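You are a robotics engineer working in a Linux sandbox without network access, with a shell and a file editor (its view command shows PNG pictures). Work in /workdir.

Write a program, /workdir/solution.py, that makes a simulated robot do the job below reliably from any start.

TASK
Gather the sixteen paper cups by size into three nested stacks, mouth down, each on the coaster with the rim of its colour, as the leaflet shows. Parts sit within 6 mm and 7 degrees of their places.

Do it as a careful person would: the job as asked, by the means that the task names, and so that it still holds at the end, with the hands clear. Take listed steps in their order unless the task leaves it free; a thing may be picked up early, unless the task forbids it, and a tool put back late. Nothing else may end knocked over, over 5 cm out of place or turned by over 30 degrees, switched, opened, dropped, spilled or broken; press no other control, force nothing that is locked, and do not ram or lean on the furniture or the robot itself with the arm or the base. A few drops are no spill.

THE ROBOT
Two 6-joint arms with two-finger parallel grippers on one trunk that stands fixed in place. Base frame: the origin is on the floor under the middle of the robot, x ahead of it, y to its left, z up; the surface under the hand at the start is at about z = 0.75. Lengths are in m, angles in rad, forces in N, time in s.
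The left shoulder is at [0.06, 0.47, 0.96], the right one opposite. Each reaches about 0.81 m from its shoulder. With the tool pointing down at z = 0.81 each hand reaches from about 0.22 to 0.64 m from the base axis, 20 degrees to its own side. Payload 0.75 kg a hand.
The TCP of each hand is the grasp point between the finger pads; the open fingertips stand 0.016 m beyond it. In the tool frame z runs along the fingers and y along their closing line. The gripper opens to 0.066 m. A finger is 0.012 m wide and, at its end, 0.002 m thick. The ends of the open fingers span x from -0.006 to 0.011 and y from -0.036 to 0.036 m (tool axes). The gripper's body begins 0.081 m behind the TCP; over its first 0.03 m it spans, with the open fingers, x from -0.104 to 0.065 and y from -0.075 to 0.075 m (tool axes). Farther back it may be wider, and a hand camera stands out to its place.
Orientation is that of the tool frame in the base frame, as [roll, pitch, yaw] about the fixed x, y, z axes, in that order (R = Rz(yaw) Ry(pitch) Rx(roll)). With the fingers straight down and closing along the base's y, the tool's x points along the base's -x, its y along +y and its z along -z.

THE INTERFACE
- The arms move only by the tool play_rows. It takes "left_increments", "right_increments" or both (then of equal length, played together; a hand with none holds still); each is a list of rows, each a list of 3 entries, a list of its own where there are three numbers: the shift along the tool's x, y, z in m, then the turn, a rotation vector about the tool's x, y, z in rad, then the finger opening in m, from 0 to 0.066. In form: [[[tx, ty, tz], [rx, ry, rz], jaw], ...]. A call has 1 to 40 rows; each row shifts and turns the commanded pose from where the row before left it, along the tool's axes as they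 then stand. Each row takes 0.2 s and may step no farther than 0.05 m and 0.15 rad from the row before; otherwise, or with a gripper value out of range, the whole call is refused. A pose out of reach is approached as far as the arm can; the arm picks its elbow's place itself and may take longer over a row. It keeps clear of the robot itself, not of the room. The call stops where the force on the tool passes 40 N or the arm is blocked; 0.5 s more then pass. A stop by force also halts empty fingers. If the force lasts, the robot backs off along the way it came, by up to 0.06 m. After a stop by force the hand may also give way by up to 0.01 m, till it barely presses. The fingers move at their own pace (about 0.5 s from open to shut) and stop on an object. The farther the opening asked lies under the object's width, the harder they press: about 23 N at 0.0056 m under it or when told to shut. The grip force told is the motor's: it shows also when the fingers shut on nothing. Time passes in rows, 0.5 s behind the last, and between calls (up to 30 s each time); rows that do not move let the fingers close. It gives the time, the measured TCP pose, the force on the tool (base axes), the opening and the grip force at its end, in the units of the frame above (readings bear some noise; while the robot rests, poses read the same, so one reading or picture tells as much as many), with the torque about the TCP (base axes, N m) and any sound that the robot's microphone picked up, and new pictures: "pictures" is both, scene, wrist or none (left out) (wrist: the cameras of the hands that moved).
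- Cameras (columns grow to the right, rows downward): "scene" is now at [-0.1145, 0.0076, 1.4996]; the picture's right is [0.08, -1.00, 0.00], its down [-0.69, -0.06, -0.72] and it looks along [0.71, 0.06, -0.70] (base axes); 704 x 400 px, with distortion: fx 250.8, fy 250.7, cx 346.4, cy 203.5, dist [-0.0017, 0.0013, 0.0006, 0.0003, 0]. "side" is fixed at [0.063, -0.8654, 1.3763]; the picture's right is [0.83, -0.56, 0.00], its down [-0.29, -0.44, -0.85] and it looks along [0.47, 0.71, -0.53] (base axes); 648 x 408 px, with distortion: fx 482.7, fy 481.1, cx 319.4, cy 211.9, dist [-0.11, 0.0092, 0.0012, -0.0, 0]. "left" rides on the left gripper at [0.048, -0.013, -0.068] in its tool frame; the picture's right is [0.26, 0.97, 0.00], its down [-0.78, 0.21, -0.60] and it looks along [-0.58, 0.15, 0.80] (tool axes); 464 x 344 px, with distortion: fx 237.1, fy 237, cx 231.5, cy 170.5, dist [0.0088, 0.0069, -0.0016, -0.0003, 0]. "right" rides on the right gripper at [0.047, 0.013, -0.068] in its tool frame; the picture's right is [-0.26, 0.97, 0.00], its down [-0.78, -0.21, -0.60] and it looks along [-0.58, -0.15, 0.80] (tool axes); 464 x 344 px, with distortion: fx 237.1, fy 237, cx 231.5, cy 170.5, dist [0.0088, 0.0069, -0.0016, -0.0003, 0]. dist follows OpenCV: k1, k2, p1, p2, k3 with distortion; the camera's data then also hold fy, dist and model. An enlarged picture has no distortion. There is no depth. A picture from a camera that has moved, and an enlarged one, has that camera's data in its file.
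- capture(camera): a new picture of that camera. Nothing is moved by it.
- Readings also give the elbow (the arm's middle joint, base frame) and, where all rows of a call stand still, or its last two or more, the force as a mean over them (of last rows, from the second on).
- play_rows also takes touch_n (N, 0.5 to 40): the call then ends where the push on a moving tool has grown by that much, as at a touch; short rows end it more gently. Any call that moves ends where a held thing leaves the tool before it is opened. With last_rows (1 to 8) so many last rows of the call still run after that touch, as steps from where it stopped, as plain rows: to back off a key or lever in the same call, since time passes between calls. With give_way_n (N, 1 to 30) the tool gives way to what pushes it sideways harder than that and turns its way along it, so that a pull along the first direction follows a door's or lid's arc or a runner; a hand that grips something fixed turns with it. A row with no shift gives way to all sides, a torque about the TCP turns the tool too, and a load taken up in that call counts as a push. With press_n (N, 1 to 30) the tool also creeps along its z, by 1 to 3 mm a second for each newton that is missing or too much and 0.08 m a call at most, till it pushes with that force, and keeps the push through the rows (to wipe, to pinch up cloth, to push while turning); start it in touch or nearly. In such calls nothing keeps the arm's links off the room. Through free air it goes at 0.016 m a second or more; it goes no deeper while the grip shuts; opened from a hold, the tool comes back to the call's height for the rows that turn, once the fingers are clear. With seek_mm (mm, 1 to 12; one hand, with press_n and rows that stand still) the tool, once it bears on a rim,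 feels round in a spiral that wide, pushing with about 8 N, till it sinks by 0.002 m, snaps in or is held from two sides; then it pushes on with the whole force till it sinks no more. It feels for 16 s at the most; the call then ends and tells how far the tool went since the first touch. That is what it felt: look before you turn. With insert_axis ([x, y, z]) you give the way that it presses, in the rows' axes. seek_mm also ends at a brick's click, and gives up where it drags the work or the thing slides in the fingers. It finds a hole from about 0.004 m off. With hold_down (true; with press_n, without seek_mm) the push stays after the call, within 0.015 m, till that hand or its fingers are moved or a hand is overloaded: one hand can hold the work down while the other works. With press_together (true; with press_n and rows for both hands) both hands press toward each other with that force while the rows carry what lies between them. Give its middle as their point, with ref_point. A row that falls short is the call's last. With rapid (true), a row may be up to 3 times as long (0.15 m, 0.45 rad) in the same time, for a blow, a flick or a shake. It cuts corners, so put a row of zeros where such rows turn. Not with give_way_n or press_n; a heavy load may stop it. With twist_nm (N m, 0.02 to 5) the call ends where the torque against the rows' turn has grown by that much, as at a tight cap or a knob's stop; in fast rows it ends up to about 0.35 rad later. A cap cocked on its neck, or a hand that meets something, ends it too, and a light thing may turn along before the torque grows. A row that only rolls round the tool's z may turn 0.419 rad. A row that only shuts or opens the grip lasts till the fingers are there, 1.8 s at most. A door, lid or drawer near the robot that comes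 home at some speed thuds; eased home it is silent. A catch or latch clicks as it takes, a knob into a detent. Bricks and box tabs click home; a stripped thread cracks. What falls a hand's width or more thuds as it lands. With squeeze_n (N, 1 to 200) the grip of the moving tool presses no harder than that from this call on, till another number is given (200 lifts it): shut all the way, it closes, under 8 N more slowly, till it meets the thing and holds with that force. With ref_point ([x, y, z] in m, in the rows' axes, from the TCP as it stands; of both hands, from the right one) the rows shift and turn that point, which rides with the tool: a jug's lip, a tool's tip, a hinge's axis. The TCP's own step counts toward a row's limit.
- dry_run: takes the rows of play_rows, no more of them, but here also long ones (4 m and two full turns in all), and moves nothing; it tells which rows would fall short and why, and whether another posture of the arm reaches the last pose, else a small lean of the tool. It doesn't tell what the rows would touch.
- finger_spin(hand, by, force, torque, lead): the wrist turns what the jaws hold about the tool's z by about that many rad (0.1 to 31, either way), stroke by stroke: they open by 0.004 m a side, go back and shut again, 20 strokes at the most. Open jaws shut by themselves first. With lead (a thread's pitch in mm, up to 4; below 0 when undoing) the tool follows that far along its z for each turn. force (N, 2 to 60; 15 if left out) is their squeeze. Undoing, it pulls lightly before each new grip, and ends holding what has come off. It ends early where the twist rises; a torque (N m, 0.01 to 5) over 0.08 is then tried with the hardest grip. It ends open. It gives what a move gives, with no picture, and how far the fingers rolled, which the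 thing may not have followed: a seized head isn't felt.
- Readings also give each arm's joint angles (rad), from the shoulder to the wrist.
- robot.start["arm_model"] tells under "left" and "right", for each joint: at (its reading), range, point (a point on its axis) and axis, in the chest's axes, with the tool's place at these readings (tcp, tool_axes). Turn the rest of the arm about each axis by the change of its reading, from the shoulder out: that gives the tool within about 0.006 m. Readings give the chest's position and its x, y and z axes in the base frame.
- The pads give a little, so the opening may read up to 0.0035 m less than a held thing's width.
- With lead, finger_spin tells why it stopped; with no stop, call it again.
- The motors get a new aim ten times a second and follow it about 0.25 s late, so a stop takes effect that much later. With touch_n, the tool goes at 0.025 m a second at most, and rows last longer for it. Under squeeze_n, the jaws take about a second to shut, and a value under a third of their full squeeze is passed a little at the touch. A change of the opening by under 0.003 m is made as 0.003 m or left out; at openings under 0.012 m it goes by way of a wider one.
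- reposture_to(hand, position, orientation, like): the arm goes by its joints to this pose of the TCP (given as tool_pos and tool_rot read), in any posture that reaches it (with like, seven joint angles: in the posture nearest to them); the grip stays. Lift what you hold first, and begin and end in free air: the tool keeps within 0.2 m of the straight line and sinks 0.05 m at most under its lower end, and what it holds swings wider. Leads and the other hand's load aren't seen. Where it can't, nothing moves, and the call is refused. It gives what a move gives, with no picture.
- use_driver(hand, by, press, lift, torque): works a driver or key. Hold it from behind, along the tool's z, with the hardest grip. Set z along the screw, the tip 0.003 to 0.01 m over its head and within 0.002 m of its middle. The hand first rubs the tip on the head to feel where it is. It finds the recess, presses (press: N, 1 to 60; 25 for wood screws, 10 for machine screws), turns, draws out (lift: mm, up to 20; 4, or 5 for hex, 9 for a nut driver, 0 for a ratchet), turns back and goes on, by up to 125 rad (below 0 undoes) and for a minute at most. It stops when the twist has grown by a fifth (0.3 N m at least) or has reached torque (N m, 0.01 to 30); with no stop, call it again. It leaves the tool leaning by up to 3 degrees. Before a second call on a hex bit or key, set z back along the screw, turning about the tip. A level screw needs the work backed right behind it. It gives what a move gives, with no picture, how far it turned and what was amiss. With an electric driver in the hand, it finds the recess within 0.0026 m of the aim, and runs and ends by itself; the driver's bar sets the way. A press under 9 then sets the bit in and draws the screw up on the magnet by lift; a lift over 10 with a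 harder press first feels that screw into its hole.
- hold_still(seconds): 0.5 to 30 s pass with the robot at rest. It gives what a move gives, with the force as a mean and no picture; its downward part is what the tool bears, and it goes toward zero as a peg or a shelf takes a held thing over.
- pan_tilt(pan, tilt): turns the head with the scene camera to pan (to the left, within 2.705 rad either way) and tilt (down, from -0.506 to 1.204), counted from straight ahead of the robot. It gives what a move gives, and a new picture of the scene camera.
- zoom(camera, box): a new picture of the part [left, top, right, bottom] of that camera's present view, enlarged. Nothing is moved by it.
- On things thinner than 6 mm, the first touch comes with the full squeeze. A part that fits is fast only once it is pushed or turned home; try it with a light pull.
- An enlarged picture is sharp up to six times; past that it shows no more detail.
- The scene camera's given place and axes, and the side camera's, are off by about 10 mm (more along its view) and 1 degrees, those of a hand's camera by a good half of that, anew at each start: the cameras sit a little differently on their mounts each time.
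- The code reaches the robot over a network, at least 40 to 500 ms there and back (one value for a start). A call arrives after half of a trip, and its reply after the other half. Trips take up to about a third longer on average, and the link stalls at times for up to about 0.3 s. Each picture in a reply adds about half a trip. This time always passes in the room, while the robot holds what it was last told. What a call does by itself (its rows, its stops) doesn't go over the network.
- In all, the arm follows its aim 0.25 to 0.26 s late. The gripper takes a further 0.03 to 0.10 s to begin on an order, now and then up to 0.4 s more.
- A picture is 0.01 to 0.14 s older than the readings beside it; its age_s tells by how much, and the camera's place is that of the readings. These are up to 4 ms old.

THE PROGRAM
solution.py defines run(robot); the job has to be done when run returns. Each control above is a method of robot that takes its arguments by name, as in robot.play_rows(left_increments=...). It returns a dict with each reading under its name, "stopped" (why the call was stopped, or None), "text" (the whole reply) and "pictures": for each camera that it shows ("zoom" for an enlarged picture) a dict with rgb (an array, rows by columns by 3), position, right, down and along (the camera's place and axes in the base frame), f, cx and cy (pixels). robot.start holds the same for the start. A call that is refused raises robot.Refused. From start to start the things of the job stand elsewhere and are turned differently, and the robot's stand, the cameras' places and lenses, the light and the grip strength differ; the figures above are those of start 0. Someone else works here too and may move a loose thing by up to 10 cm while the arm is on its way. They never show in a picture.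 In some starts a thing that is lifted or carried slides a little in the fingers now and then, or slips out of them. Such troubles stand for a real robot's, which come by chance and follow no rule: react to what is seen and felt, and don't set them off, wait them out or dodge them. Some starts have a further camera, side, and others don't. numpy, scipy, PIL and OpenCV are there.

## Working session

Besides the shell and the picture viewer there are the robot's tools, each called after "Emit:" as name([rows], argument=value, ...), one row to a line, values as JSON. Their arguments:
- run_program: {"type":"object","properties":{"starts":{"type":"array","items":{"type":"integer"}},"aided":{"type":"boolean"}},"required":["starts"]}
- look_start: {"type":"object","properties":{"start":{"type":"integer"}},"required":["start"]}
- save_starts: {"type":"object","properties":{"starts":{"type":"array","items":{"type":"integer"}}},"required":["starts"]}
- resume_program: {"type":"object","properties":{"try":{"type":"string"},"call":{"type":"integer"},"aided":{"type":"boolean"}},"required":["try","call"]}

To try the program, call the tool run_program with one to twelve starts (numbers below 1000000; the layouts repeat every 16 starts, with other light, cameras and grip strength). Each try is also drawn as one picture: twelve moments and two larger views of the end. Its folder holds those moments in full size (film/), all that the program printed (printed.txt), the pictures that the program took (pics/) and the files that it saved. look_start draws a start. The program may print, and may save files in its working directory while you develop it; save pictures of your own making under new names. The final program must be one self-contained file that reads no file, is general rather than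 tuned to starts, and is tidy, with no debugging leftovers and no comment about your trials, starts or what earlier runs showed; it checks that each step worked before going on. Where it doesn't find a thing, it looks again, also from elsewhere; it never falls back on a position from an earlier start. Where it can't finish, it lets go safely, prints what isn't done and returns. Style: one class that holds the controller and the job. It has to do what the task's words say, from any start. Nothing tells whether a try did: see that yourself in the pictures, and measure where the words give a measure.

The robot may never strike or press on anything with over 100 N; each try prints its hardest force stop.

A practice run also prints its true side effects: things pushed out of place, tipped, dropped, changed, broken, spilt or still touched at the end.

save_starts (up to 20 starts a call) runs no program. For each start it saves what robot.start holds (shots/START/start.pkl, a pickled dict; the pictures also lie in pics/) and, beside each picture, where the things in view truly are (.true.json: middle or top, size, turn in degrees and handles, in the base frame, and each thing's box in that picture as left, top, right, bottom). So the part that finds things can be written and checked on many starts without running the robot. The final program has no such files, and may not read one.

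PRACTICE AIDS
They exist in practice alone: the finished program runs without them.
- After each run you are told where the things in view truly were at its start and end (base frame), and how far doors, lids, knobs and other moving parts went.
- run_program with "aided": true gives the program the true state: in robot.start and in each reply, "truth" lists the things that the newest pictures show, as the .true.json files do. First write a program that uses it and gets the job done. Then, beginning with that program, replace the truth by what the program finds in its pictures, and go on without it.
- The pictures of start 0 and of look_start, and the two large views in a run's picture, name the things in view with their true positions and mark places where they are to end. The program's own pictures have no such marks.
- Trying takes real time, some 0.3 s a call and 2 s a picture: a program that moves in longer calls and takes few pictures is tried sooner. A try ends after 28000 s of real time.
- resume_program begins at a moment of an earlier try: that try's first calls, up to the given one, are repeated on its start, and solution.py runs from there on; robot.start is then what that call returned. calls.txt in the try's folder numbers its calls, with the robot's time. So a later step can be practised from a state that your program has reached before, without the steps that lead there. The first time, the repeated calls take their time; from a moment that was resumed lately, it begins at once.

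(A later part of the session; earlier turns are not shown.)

```bash
cd /workdir && ls -la . src dev | head -100 && wc -l src/*.py && cat src/00_head.py src/05_init.py src/10_pictures.py
```

```text
.:
total 112
drwxr-xr-x  8 agent agent  4096 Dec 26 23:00 .
drwxr-xr-x 22 root  root   4096 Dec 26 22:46 ..
drwxr-xr-x  2 agent agent  4096 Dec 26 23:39 dev
drwxr-xr-x  2 agent agent  4096 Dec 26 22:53 pics
drwxr-xr-x 45 agent agent  4096 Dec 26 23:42 runs
drwxr-xr-x 18 agent agent  4096 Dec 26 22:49 shots
-rw-r--r--  1 agent agent 77950 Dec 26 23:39 solution.py
drwxr-xr-x  2 agent agent  4096 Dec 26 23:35 src
drwxr-xr-x  3 agent agent  4096 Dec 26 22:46 start0

dev:
total 25768
drwxr-xr-x 2 agent agent    4096 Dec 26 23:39 .
drwxr-xr-x 8 agent agent    4096 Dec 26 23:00 ..
-rw-r--r-- 1 agent agent     704 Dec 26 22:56 a2.py
-rw-r--r-- 1 agent agent    1227 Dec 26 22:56 a3.py
-rw-r--r-- 1 agent agent    1603 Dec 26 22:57 a4.py
-rw-r--r-- 1 agent agent     692 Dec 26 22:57 a5.py
-rw-r--r-- 1 agent agent    3914 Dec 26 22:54 base.py
-rw-r--r-- 1 agent agent 4277631 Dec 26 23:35 clutter0.pkl
-rw-r--r-- 1 agent agent 4277631 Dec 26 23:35 clutter1.pkl
-rw-r--r-- 1 agent agent 4277631 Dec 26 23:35 clutter11.pkl
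-rw-r--r-- 1 agent agent 4277631 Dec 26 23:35 clutter4.pkl
-rw-r--r-- 1 agent agent 4277631 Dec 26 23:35 clutter5.pkl
-rw-r--r-- 1 agent agent 4277631 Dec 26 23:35 clutter6.pkl
-rw-r--r-- 1 agent agent   35164 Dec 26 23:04 cups0.pkl
-rw-r--r-- 1 agent agent    1425 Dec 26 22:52 e1.py
-rw-r--r-- 1 agent agent    1525 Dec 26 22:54 e2.py
-rw-r--r-- 1 agent agent     795 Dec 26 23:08 e3.py
-rw-r--r-- 1 agent agent     863 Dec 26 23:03 lib.py
-rw-r--r-- 1 agent agent     620 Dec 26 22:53 mont.py
-rw-r--r-- 1 agent agent     939 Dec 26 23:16 rec.py
-rw-r--r-- 1 agent agent    1206 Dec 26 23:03 t1.py
-rw-r--r-- 1 agent agent     766 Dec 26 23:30 t10.py
-rw-r--r-- 1 agent agent    1549 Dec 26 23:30 t11.py
-rw-r--r-- 1 agent agent     988 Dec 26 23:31 t12.py
-rw-r--r-- 1 agent agent     668 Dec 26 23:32 t13.py
-rw-r--r-- 1 agent agent     572 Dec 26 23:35 t14.py
-rw-r--r-- 1 agent agent     634 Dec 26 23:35 t15.py
-rw-r--r-- 1 agent agent    1743 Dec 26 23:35 t16.py
-rw-r--r-- 1 agent agent     917 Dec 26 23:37 t17.py
-rw-r--r-- 1 agent agent    2715 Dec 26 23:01 t2.py
-rw-r--r-- 1 agent agent     630 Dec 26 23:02 t3.py
-rw-r--r-- 1 agent agent    1183 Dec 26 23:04 t4.py
-rw-r--r-- 1 agent agent    2360 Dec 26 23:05 t5.py
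-rw-r--r-- 1 agent agent    2601 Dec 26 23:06 t6.py
-rw-r--r-- 1 agent agent    2533 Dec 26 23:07 t7.py
-rw-r--r-- 1 agent agent    1015 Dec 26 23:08 t8.py
-rw-r--r-- 1 agent agent     654 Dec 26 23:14 t9.py
-rw-r--r-- 1 agent agent  518730 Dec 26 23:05 wrist0.pkl
-rw-r--r-- 1 agent agent     313 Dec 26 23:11 x1.py
-rw-r--r-- 1 agent agent    3432 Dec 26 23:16 x2.py
-rw-r--r-- 1 agent agent    2550 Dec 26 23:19 x3.py
-rw-r--r-- 1 agent agent    2562 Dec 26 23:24 x4.py
-rw-r--r-- 1 agent agent     578 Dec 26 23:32 x5.py
-rw-r--r-- 1 agent agent     232 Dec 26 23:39 x6.py

src:
total 100
drwxr-xr-x 2 agent agent  4096 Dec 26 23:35 .
drwxr-xr-x 8 agent agent  4096 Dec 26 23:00 ..
-rw-r--r-- 1 agent agent  6458 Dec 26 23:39 00_head.py
-rw-r--r-- 1 agent agent   884 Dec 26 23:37 05_init.py
-rw-r--r-- 1 agent agent 12832 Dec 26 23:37 10_pictures.py
-rw-r--r-- 1 agent agent 17861 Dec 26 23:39 20_find.py
-rw-r--r-- 1 agent agent 11164 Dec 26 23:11 30_arm.py
-rw-r--r-- 1 agent agent  7423 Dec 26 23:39 40_room.py
-rw-r--r-- 1 agent agent 11651 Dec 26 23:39 50_survey.py
-rw-r--r-- 1 agent agent  8506 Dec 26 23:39 60_plan.py
  159 src/00_head.py
   23 src/05_init.py
  222 src/10_pictures.py
  311 src/20_find.py
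  195 src/30_arm.py
  120 src/40_room.py
  202 src/50_survey.py
  136 src/60_plan.py
 1368 total
"""Gathers sixteen paper cups by size into three nested stacks on their coasters."""
from types import SimpleNamespace as Data

import cv2
import numpy as np
from scipy import ndimage
from scipy.spatial.transform import Rotation

UP = np.array([0.0, 0.0, 1.0])
TABLE = 0.75
AREA = np.array([[0.24, 0.78], [-0.62, 0.52]])

# Cups: radius of the closed end, radius of the wall at the mouth, height, radius of the
# rolled lip's middle line and of its roll, and the rise of each cup that is nested on.
CUPS = {
    "white": Data(count=6, end=0.0281, wall=0.0367, height=0.0912, lip=0.038, roll=0.0015, rise=0.009),
    "brown": Data(count=5, end=0.0251, wall=0.0324, height=0.0772, lip=0.0341, roll=0.0015, rise=0.009),
    "teal": Data(count=5, end=0.0226, wall=0.0276, height=0.0588, lip=0.0297, roll=0.0015, rise=0.009),
}
WHITE_EDGE, ANY_EDGE = "rim", "any"

# The tray: half its length and width, its thickness, the height of the coasters' rims and of
# their cork, and for each coaster its place along the tray and the radii of its rim.
TRAY = Data(length=0.15, width=0.052, top=0.006, rim=0.012, cork=0.0075)
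COASTERS = {
    "white": Data(along=0.096, inner=0.0422, outer=0.0472),
    "brown": Data(along=-0.004, inner=0.0382, outer=0.0432),
    "teal": Data(along=-0.1, inner=0.0341, outer=0.0387),
}

# The hand as balls (x, y, z, radius) in the tool frame; a finger's y counts from its inner face.
OPEN = 0.066
FINGER = np.array([[0, 0.002, 0.013, 0.003], [0, 0.004, 0.004, 0.005]]
                  + [[side * x, y, z, r] for side in (-1, 1) for x, y, z, r in (
                      (0.005, 0.007, -0.008, 0.006), (0.01, 0.011, -0.022, 0.008), (0.015, 0.015, -0.037, 0.01),
                      (0.017, 0.017, -0.052, 0.012), (0.01, 0.017, -0.068, 0.012))])
PALM = np.array([[x, y, -0.091, 0.019] for x in (-0.02, 0.01) for y in (-0.062, -0.03, 0, 0.03, 0.062)]
                + [[0.052, y, -0.077, 0.017] for y in (-0.011, 0.011)]
                + [[-0.087, 0, -0.118, 0.034], [-0.05, 0, -0.125, 0.022], [-0.01, 0, -0.125, 0.033],
                   [0, 0, -0.16, 0.033], [0, 0, -0.2, 0.04]])

# Grasps: the fingers close across a cup's axis, lean against it by an angle and end some way beyond it.
# They may come from any side of a standing cup, but have to close nearly level on a lying one.
GRASPS = np.array([(lean, beyond) for lean in np.radians(np.arange(-150, 151, 15)) for beyond in (0.014, 0.007)
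                   if beyond > 0.01 or abs(lean) > 0.7])
STANDING_SPINS = np.radians(np.arange(0, 360, 15))
LYING_SPINS = np.radians([flip + tilt for flip in (0, 180) for tilt in range(-40, 41, 8)])
TIP = 0.016
APPROACH = 0.05
SQUEEZE = 4
MOVE = 1.5

# What is not known of an arm, as spreads: where it stands (shift, turn), how its camera sits
# (shift, turn), and for each joint its offset, its give under load and its play.
ARM_DOUBT = np.array([0.02, 0.02, 0.01, 0.005, 0.005, 0.02] + [0.005] * 3 + [0.008] * 3
                     + [0.015] * 3 + [0.035] * 3 + [1e-5, 0.01, 0.01, 0.004, 0.004, 1e-5] + [0.0007] * 6)
ARM_USUAL = np.r_[np.zeros(21), 0.004, 0.004, 0, np.full(6, -0.001)]


class Trouble(Exception):
    """A step did not go as planned."""


def turn(vector):
    """Rotation matrix of a rotation vector."""
    return Rotation.from_rotvec(vector).as_matrix()


def turn_of(matrix):
    """Rotation vector of a rotation matrix."""
    return Rotation.from_matrix(matrix).as_rotvec()


def about(axis, angle):
    """Rotation matrices about a coordinate axis (0, 1 or 2), for one angle or many."""
    angle = np.asarray(angle, float)
    i, j = (axis + 1) % 3, (axis + 2) % 3
    matrix = np.zeros(angle.shape + (3, 3))
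    matrix[..., axis, axis] = 1
    matrix[..., i, i] = matrix[..., j, j] = np.cos(angle)
    matrix[..., j, i] = np.sin(angle)
    matrix[..., i, j] = -np.sin(angle)
    return matrix


def frame(rotation, position):
    """4 x 4 poses from rotations and positions."""
    pose = np.zeros(np.broadcast_shapes(np.shape(rotation)[:-2], np.shape(position)[:-1]) + (4, 4))
    pose[..., :3, :3], pose[..., :3, 3], pose[..., 3, 3] = rotation, position, 1
    return pose


def nudge(step):
    """Pose of a small shift (first three numbers) and turn (last three)."""
    return frame(turn(step[3:6]), step[:3])


def carry(pose, points):
    """Points taken from a pose's own frame to the outer one."""
    return points @ np.swapaxes(pose[..., :3, :3], -1, -2) + (pose[..., None, :3, 3] if pose.ndim > 2 else pose[:3, 3])


def moved(pose, shift):
    """Poses shifted in the outer frame."""
    pose = pose.copy()
    pose[..., :3, 3] += shift
    return pose


def gap(pose, other):
    """The shift and the turn, in the outer frame, from one pose to another."""
    return np.concatenate([other[..., :3, 3] - pose[..., :3, 3],
                           turn_of(other[..., :3, :3] @ np.swapaxes(pose[..., :3, :3], -1, -2))], -1)


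def dot(a, b):
    return np.einsum("...i,...i->...", a, b)


def length(a):
    return np.sqrt(dot(a, a))


def unit(a):
    return a / np.maximum(length(a), 1e-12)[..., None]


def ramp(x, low, high):
    """0 at low, 1 at high, straight between."""
    return np.clip((x - low) / (high - low), 0, 1)


def fit(residuals, start, prior, rounds=3):
    """Least squares with a Gaussian prior around zero; gives the values and their covariance."""
    x, prior = np.array(start, float), np.asarray(prior, float)
    for _ in range(rounds):
        r = residuals(x)
        jacobian = np.stack([residuals(x + step) - r for step in np.eye(len(x)) * 1e-6], 1) / 1e-6
        spread = np.linalg.inv(jacobian.T @ jacobian + np.diag(prior ** -2))
        x -= spread @ (jacobian.T @ r + x / prior ** 2)
    return x, spread


def twist(points, slope, pivot):
    """How errors with the given slopes change with a shift and a turn about the pivot."""
    return np.c_[slope, np.cross(points - pivot, slope)]


def robust_step(jacobian, error, weight, scale, so_far, prior):
    """The step that best cancels the errors, with outliers discounted, and its covariance."""
    step, stiffness = np.zeros(len(so_far)), np.asarray(prior, float) ** -2
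    for width in (2 * scale, scale, scale):
        trust = weight / (1 + ((error + jacobian @ step) / width) ** 2)
        spread = np.linalg.inv(jacobian.T @ (jacobian * trust[:, None]) + np.diag(stiffness))
        step = -spread @ (jacobian.T @ (trust * error) + stiffness * so_far)
    return step, spread


class CupStacker:
    """Finds the cups, learns how the arms truly move, and nests the cups one by one."""

    def __init__(self, robot):
        self.robot, self.reply = robot, robot.start
        self.balance = {}
        self.head = self.tray = self.clutter = None
        self.loose, self.stacks = [], {kind: [] for kind in CUPS}
        self.failed = []
        self.arms = [self.new_arm(hand) for hand in ("left", "right")]

    def prepare(self):
        for arm in self.arms:
            self.anchor(arm)
            self.follow(arm, [self.raised(arm, arm.joints, TABLE + 0.33), arm.rest], 0.2)
        wide = self.first_survey()
        self.map_clutter(wide, [])
        views = []
        for arm in self.arms:
            views += self.calibrate(arm) + self.look_over_clutter(arm)
            self.travel(arm, arm.rest)
        self.map_clutter(wide, views)
        return [wide] + views

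    # ---------------------------------------------------------------- pictures

    def develop(self, name, picture):
        """A picture with its camera and with maps of how much each pixel is of each colour."""
        rgb = cv2.GaussianBlur(picture["rgb"].astype(np.float32), (0, 0), 0.7)
        if name not in self.balance:
            self.balance[name] = self.table_balance(rgb)
        rgb *= self.balance[name]
        red, green, blue = np.moveaxis(np.log(rgb + 8), 2, 0)
        warm, yellow = red - green, green - blue
        bright = rgb.max(2)
        lit = ramp(bright, 35, 55)
        colour = {
            "white": ramp(yellow + 0.3 * warm, 0.23, 0.15) * ramp(warm, -0.3, -0.15) * ramp(bright, 45, 70),
            "brown": ramp(warm, 0.13, 0.2) * ramp(yellow, 0.15, 0.27) * lit,
            "teal": ramp(warm, -0.2, -0.4) * ramp(bright, 20, 35),
            "table": ramp(yellow, 0.15, 0.21) * ramp(yellow, 0.6, 0.5) * ramp(abs(warm - 0.07), 0.12, 0.07) * lit,
        }
        colour["dark"] = ramp(bright, 62, 48) * (1 - colour["teal"]) * ramp(warm + yellow, 0.6, 0.45)
        for kind in CUPS:
            colour["not " + kind] = np.maximum(colour["table"], 0.7 * (1 - colour[kind]))
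        axes = np.array([picture["right"], picture["down"], picture["along"]], float).T
        pose = frame(Rotation.from_matrix(axes).as_matrix(), np.array(picture["position"], float))
        black = colour["dark"] > 0.5 if name == "scene" else bright < 20
        covered = cv2.dilate(cv2.morphologyEx(black.astype(np.float32), cv2.MORPH_OPEN, np.ones((7, 7))), np.ones((7, 7)))
        return Data(name=name, rgb=rgb, colour=colour, covered=covered, pose=pose, told=pose,
                    f=np.array([picture["f"], picture.get("fy", picture["f"])], float),
                    centre=np.array([picture["cx"], picture["cy"]], float),
                    dist=np.array(picture.get("dist", np.zeros(5)), float),
                    size=np.array(rgb.shape[1::-1]))

    @staticmethod
    def table_balance(rgb):
        """Gains that take a camera's colour cast out, from the beige of the table top."""
        logs = np.log(rgb.reshape(-1, 3) + 8)
        warm, yellow = logs[:, 0] - logs[:, 1], logs[:, 1] - logs[:, 2]
        table = (yellow > 0.16) & (yellow < 0.5) & (abs(warm - 0.08) < 0.16) & (logs[:, 1] > 4.3)
        if table.sum() < 500:
            return np.ones(3, np.float32)
        cast = np.exp([0.08 - np.median(warm[table]), 0, np.median(yellow[table]) - 0.28])
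        return cast.astype(np.float32)

    @staticmethod
    def lit_table(view):
        """Mask of what is surely the bare table top: large, bright patches of just its colour."""
        red, green, blue = np.moveaxis(np.log(cv2.blur(view.rgb, (3, 3)) + 8), 2, 0)
        beige = (abs(green - blue - 0.32) < 0.11) & (abs(red - green - 0.07) < 0.08) & (red > 4.2) & (view.covered < 0.5)
        if beige.any():
            beige &= green > np.percentile(green[beige], 70) - 0.2
        patches, _ = ndimage.label(cv2.morphologyEx(beige.astype(np.uint8), cv2.MORPH_OPEN, np.ones((5, 5))))
        return ((np.bincount(patches.ravel())[patches] > 500) & (patches > 0)).astype(np.float32)

    @staticmethod
    def project(view, points, pose=None):
        """Pixels of points; those behind the camera land far outside."""
        pose = view.pose if pose is None else pose
        local = (points - pose[:3, 3]) @ pose[:3, :3]
        flat = np.clip(local[..., :2] / np.maximum(local[..., 2:], 1e-4), -3, 3)
        if view.dist.any():
            k1, k2, p1, p2 = view.dist[:4]
            x, y, r2 = flat[..., 0], flat[..., 1], np.minimum(dot(flat, flat), 2)
            skew = np.stack([2 * p1 * x * y + p2 * (r2 + 2 * x * x), p1 * (r2 + 2 * y * y) + 2 * p2 * x * y], -1)
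            flat = flat * (1 + k1 * r2 + k2 * r2 * r2)[..., None] + skew
        return flat * view.f + view.centre

    @staticmethod
    def sample(image, pixels):
        """Values of an image between its pixels; zero outside."""
        flat = pixels.reshape(-1, 2).astype(np.float32)
        grid = np.concatenate([flat, np.zeros((-len(flat) % 512, 2), np.float32)]).reshape(-1, 512, 2)
        values = cv2.remap(image, grid, None, cv2.INTER_LINEAR)
        return values.reshape((-1,) + image.shape[2:])[:len(flat)].reshape(pixels.shape[:-1] + image.shape[2:])

    @staticmethod
    def inside(view, pixels, margin=2):
        return ((pixels >= margin) & (pixels <= view.size - 1 - margin)).all(-1)

    # ---------------------------------------------------------------- the shape of a cup

    @staticmethod
    def facing(size, end, axis, eye):
        """Two radial directions of cups, the first towards the eye, and half the angle of wall in sight."""
        sight = eye - end
        along = dot(sight, axis)
        radial = sight - along[..., None] * axis + 1e-7
        slope = (size.wall - size.end) / size.height
        half = np.arccos(np.clip((size.end + slope * along) / length(radial), -1, 1))
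        first = unit(radial)
        return first, np.cross(axis, first), half, along

    @staticmethod
    def hidden(points, eye, cup, margin):
        """Which points a cup, grown by the margin, hides from the eye."""
        size = CUPS[cup.kind]
        slope = (size.wall - size.end) / size.height
        start, way = points - cup.end, eye - points
        s0, ds = dot(start, cup.axis), dot(way, cup.axis)
        ds = np.where(abs(ds) < 1e-9, 1e-9, ds)
        ends = np.stack([(-margin - s0) / ds, (size.height + margin - s0) / ds])
        low, high = np.maximum(ends.min(0), 0), np.minimum(ends.max(0), 1)
        r0, dr = size.end + margin + slope * s0, slope * ds
        a = dot(way, way) - ds * ds - dr * dr
        b = dot(start, way) - s0 * ds - r0 * dr
        c = dot(start, start) - s0 * s0 - r0 * r0
        t = np.stack([low, high, np.clip(-b / np.where(abs(a) < 1e-12, 1e-12, a), low, high)])
        return (low < high) & ((a * t * t + 2 * b * t + c).min(0) < 0)

    def outline(self, cup, eye, count=40):
        """Points on the edges of a cup that the eye sees, their outward directions and the colour within."""
        size = CUPS[cup.kind]
        first, second, half, along = self.facing(size, cup.end, cup.axis, eye)
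        angle = (np.arange(count) + 0.5) * 2 * np.pi / count - np.pi
        radial = np.outer(np.cos(angle), first) + np.outer(np.sin(angle), second)
        tangent = np.cross(cup.axis, radial)
        parts = []

        def across(points, tangents, outward):
            normal = unit(np.cross(tangents, points - eye))
            return normal * np.sign(dot(normal, outward))[:, None]

        points = cup.end + size.end * radial
        if along < -0.004:
            parts.append((points, across(points, tangent, radial), WHITE_EDGE if cup.axis[2] < -0.7 else ANY_EDGE))
        else:
            seen = abs(angle) < half - 0.15
            parts.append((points[seen], across(points, tangent, -cup.axis)[seen], cup.kind))
        points = cup.end + (size.height - size.roll) * cup.axis + size.lip * radial
        normal = across(points, tangent, radial)
        points = points + size.roll * normal
        seen = ~self.hidden(points, eye, cup, -0.0002)
        parts.append((points[seen], normal[seen], WHITE_EDGE))
        if 0.25 < half < np.pi - 0.25:
            share = np.linspace(0.08, 0.88, count // 3)[:, None]
            for side in (-1, 1):
                radial = np.cos(half) * first + side * np.sin(half) * second
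                way = size.height * cup.axis + (size.wall - size.end) * radial
                points = cup.end + size.end * radial + share * way
                parts.append((points, across(points, way, radial), cup.kind))
        return self.joined(parts)

    @staticmethod
    def joined(parts):
        return Data(points=np.concatenate([part[0] for part in parts]),
                    normals=np.concatenate([part[1] for part in parts]),
                    colours=np.concatenate([np.full(len(part[0]), part[2], "U5") for part in parts]))

    def in_sight(self, view, points, others):
        """Which points lie in the picture, behind neither another cup nor a dark part of the robot."""
        pixels = self.project(view, points)
        seen = self.inside(view, pixels, 3)
        seen &= self.sample(view.covered, pixels) < 0.5
        if seen.any():
            eye, middle = view.pose[:3, 3], points.mean(0)
            way = unit(middle - eye)
            reach = length(points - middle).max() + 0.065
            for other in others:
                if other.kind != "tray" and length(np.cross(other.end + other.axis * CUPS[other.kind].height / 2 - eye, way)) < reach:
                    seen &= ~self.hidden(points, eye, other, 0.002)
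        return seen

    # ---------------------------------------------------------------- edges

    def edge_strength(self, view, edge, reach):
        """For each outline point, how well each place along its normal looks like that edge."""
        pixels = self.project(view, edge.points)
        normals = unit(edge.normals @ view.pose[:3, :2])
        offsets = np.arange(-reach - 2, reach + 2.01, 0.5)
        line = pixels[:, None] + offsets[:, None] * normals[:, None]
        sideways = normals[:, None, ::-1] * [1, -1]
        rgb = sum(self.sample(view.rgb, line + step * sideways) for step in (-1.5, 0, 1.5)) / 3
        inner, outer = rgb[:, 2:-6], rgb[:, 6:-2]
        level = np.maximum(inner.max(2), outer.max(2))
        level = cv2.dilate(level, np.ones((1, 9))) + 20
        whiteness = np.minimum(rgb[..., 0], rgb[..., 2]) - 0.5 * np.maximum(rgb[..., 0], rgb[..., 1])
        strength = np.maximum(whiteness[:, 2:-6] - whiteness[:, 6:-2], 0) / level
        step = inner - outer
        change = np.sqrt(0.1 * step.mean(2) ** 2 + 0.5 * (step[..., 0] - step[..., 1]) ** 2
                         + (step[..., 1] - step[..., 2]) ** 2) / level
        strength[edge.colours == ANY_EDGE] = change[edge.colours == ANY_EDGE]
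        for colour in set(edge.colours) & set(CUPS):
            rows = edge.colours == colour
            strength[rows] = change[rows] * (0.2 + 0.8 * self.sample(view.colour[colour], line[rows, :-8]))
        return pixels, normals, offsets[4:-4], strength

    def match(self, view, edge, reach):
        """Finds the edge nearest to each outline point: its error in pixels, the error's slope, a weight."""
        pixels, normals, offsets, strength = self.edge_strength(view, edge, reach + 0.5)
        middle = strength[:, 1:-1]
        peaks = (middle >= strength[:, :-2]) & (middle > strength[:, 2:])
        worth = peaks * middle / (middle + 0.08) * np.exp(-0.5 * (offsets[1:-1] / reach) ** 2)
        best, rows = worth.argmax(1) + 1, np.arange(len(pixels))
        before, peak, after = (strength[rows, best + i] for i in (-1, 0, 1))
        shift = offsets[best] + 0.25 * np.clip((after - before) / (2 * peak - before - after + 1e-9), -1, 1)
        return Data(points=edge.points, error=-shift, slope=self.edge_slope(view, edge),
                    weight=(worth.max(1) > 0) * ramp(peak, 0.012, 0.04))

    def edge_slope(self, view, edge):
        """How many pixels each outline point goes along its normal for a metre along x, y and z."""
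        change = self.project(view, edge.points + 1e-5 * np.eye(3)[:, None]) - self.project(view, edge.points)
        return dot(change, unit(edge.normals @ view.pose[:3, :2])).T / 1e-5

    def votes(self, view, edge, shifts):
        """Share of an outline that lies on edges, for each set of shifts (pixels) of its points along their normals."""
        _, _, offsets, strength = self.edge_strength(view, edge, min(np.ceil(abs(shifts).max()) + 1, 70))
        worth = cv2.dilate(strength / (strength + 0.05), np.ones((1, 3)))
        columns = np.clip(np.round(2 * (shifts - offsets[0])).astype(int), 0, len(offsets) - 1)
        return worth[np.arange(len(worth)), columns].mean(-1)

    def visible(self, view, thing, others=(), count=40):
        """The part of a cup's or the tray's outline that a view shows, and which share of the whole that is."""
        eye = view.pose[:3, 3]
        if thing.kind == "tray":
            edge = self.tray_outline(thing, eye, others)
        elif thing.state == "held":
            squash = np.eye(3) + (thing.squash - 1) * np.outer(thing.tool[:3, 1], thing.tool[:3, 1])
            edge = self.outline(thing, thing.end + np.linalg.solve(squash, eye - thing.end), count)
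            edge.points = thing.end + (edge.points - thing.end) @ squash
        else:
            edge = self.outline(thing, eye, count)
        seen = self.in_sight(view, edge.points, [other for other in others if other is not thing])
        return Data(points=edge.points[seen], normals=edge.normals[seen], colours=edge.colours[seen],
                    share=seen.mean())
```

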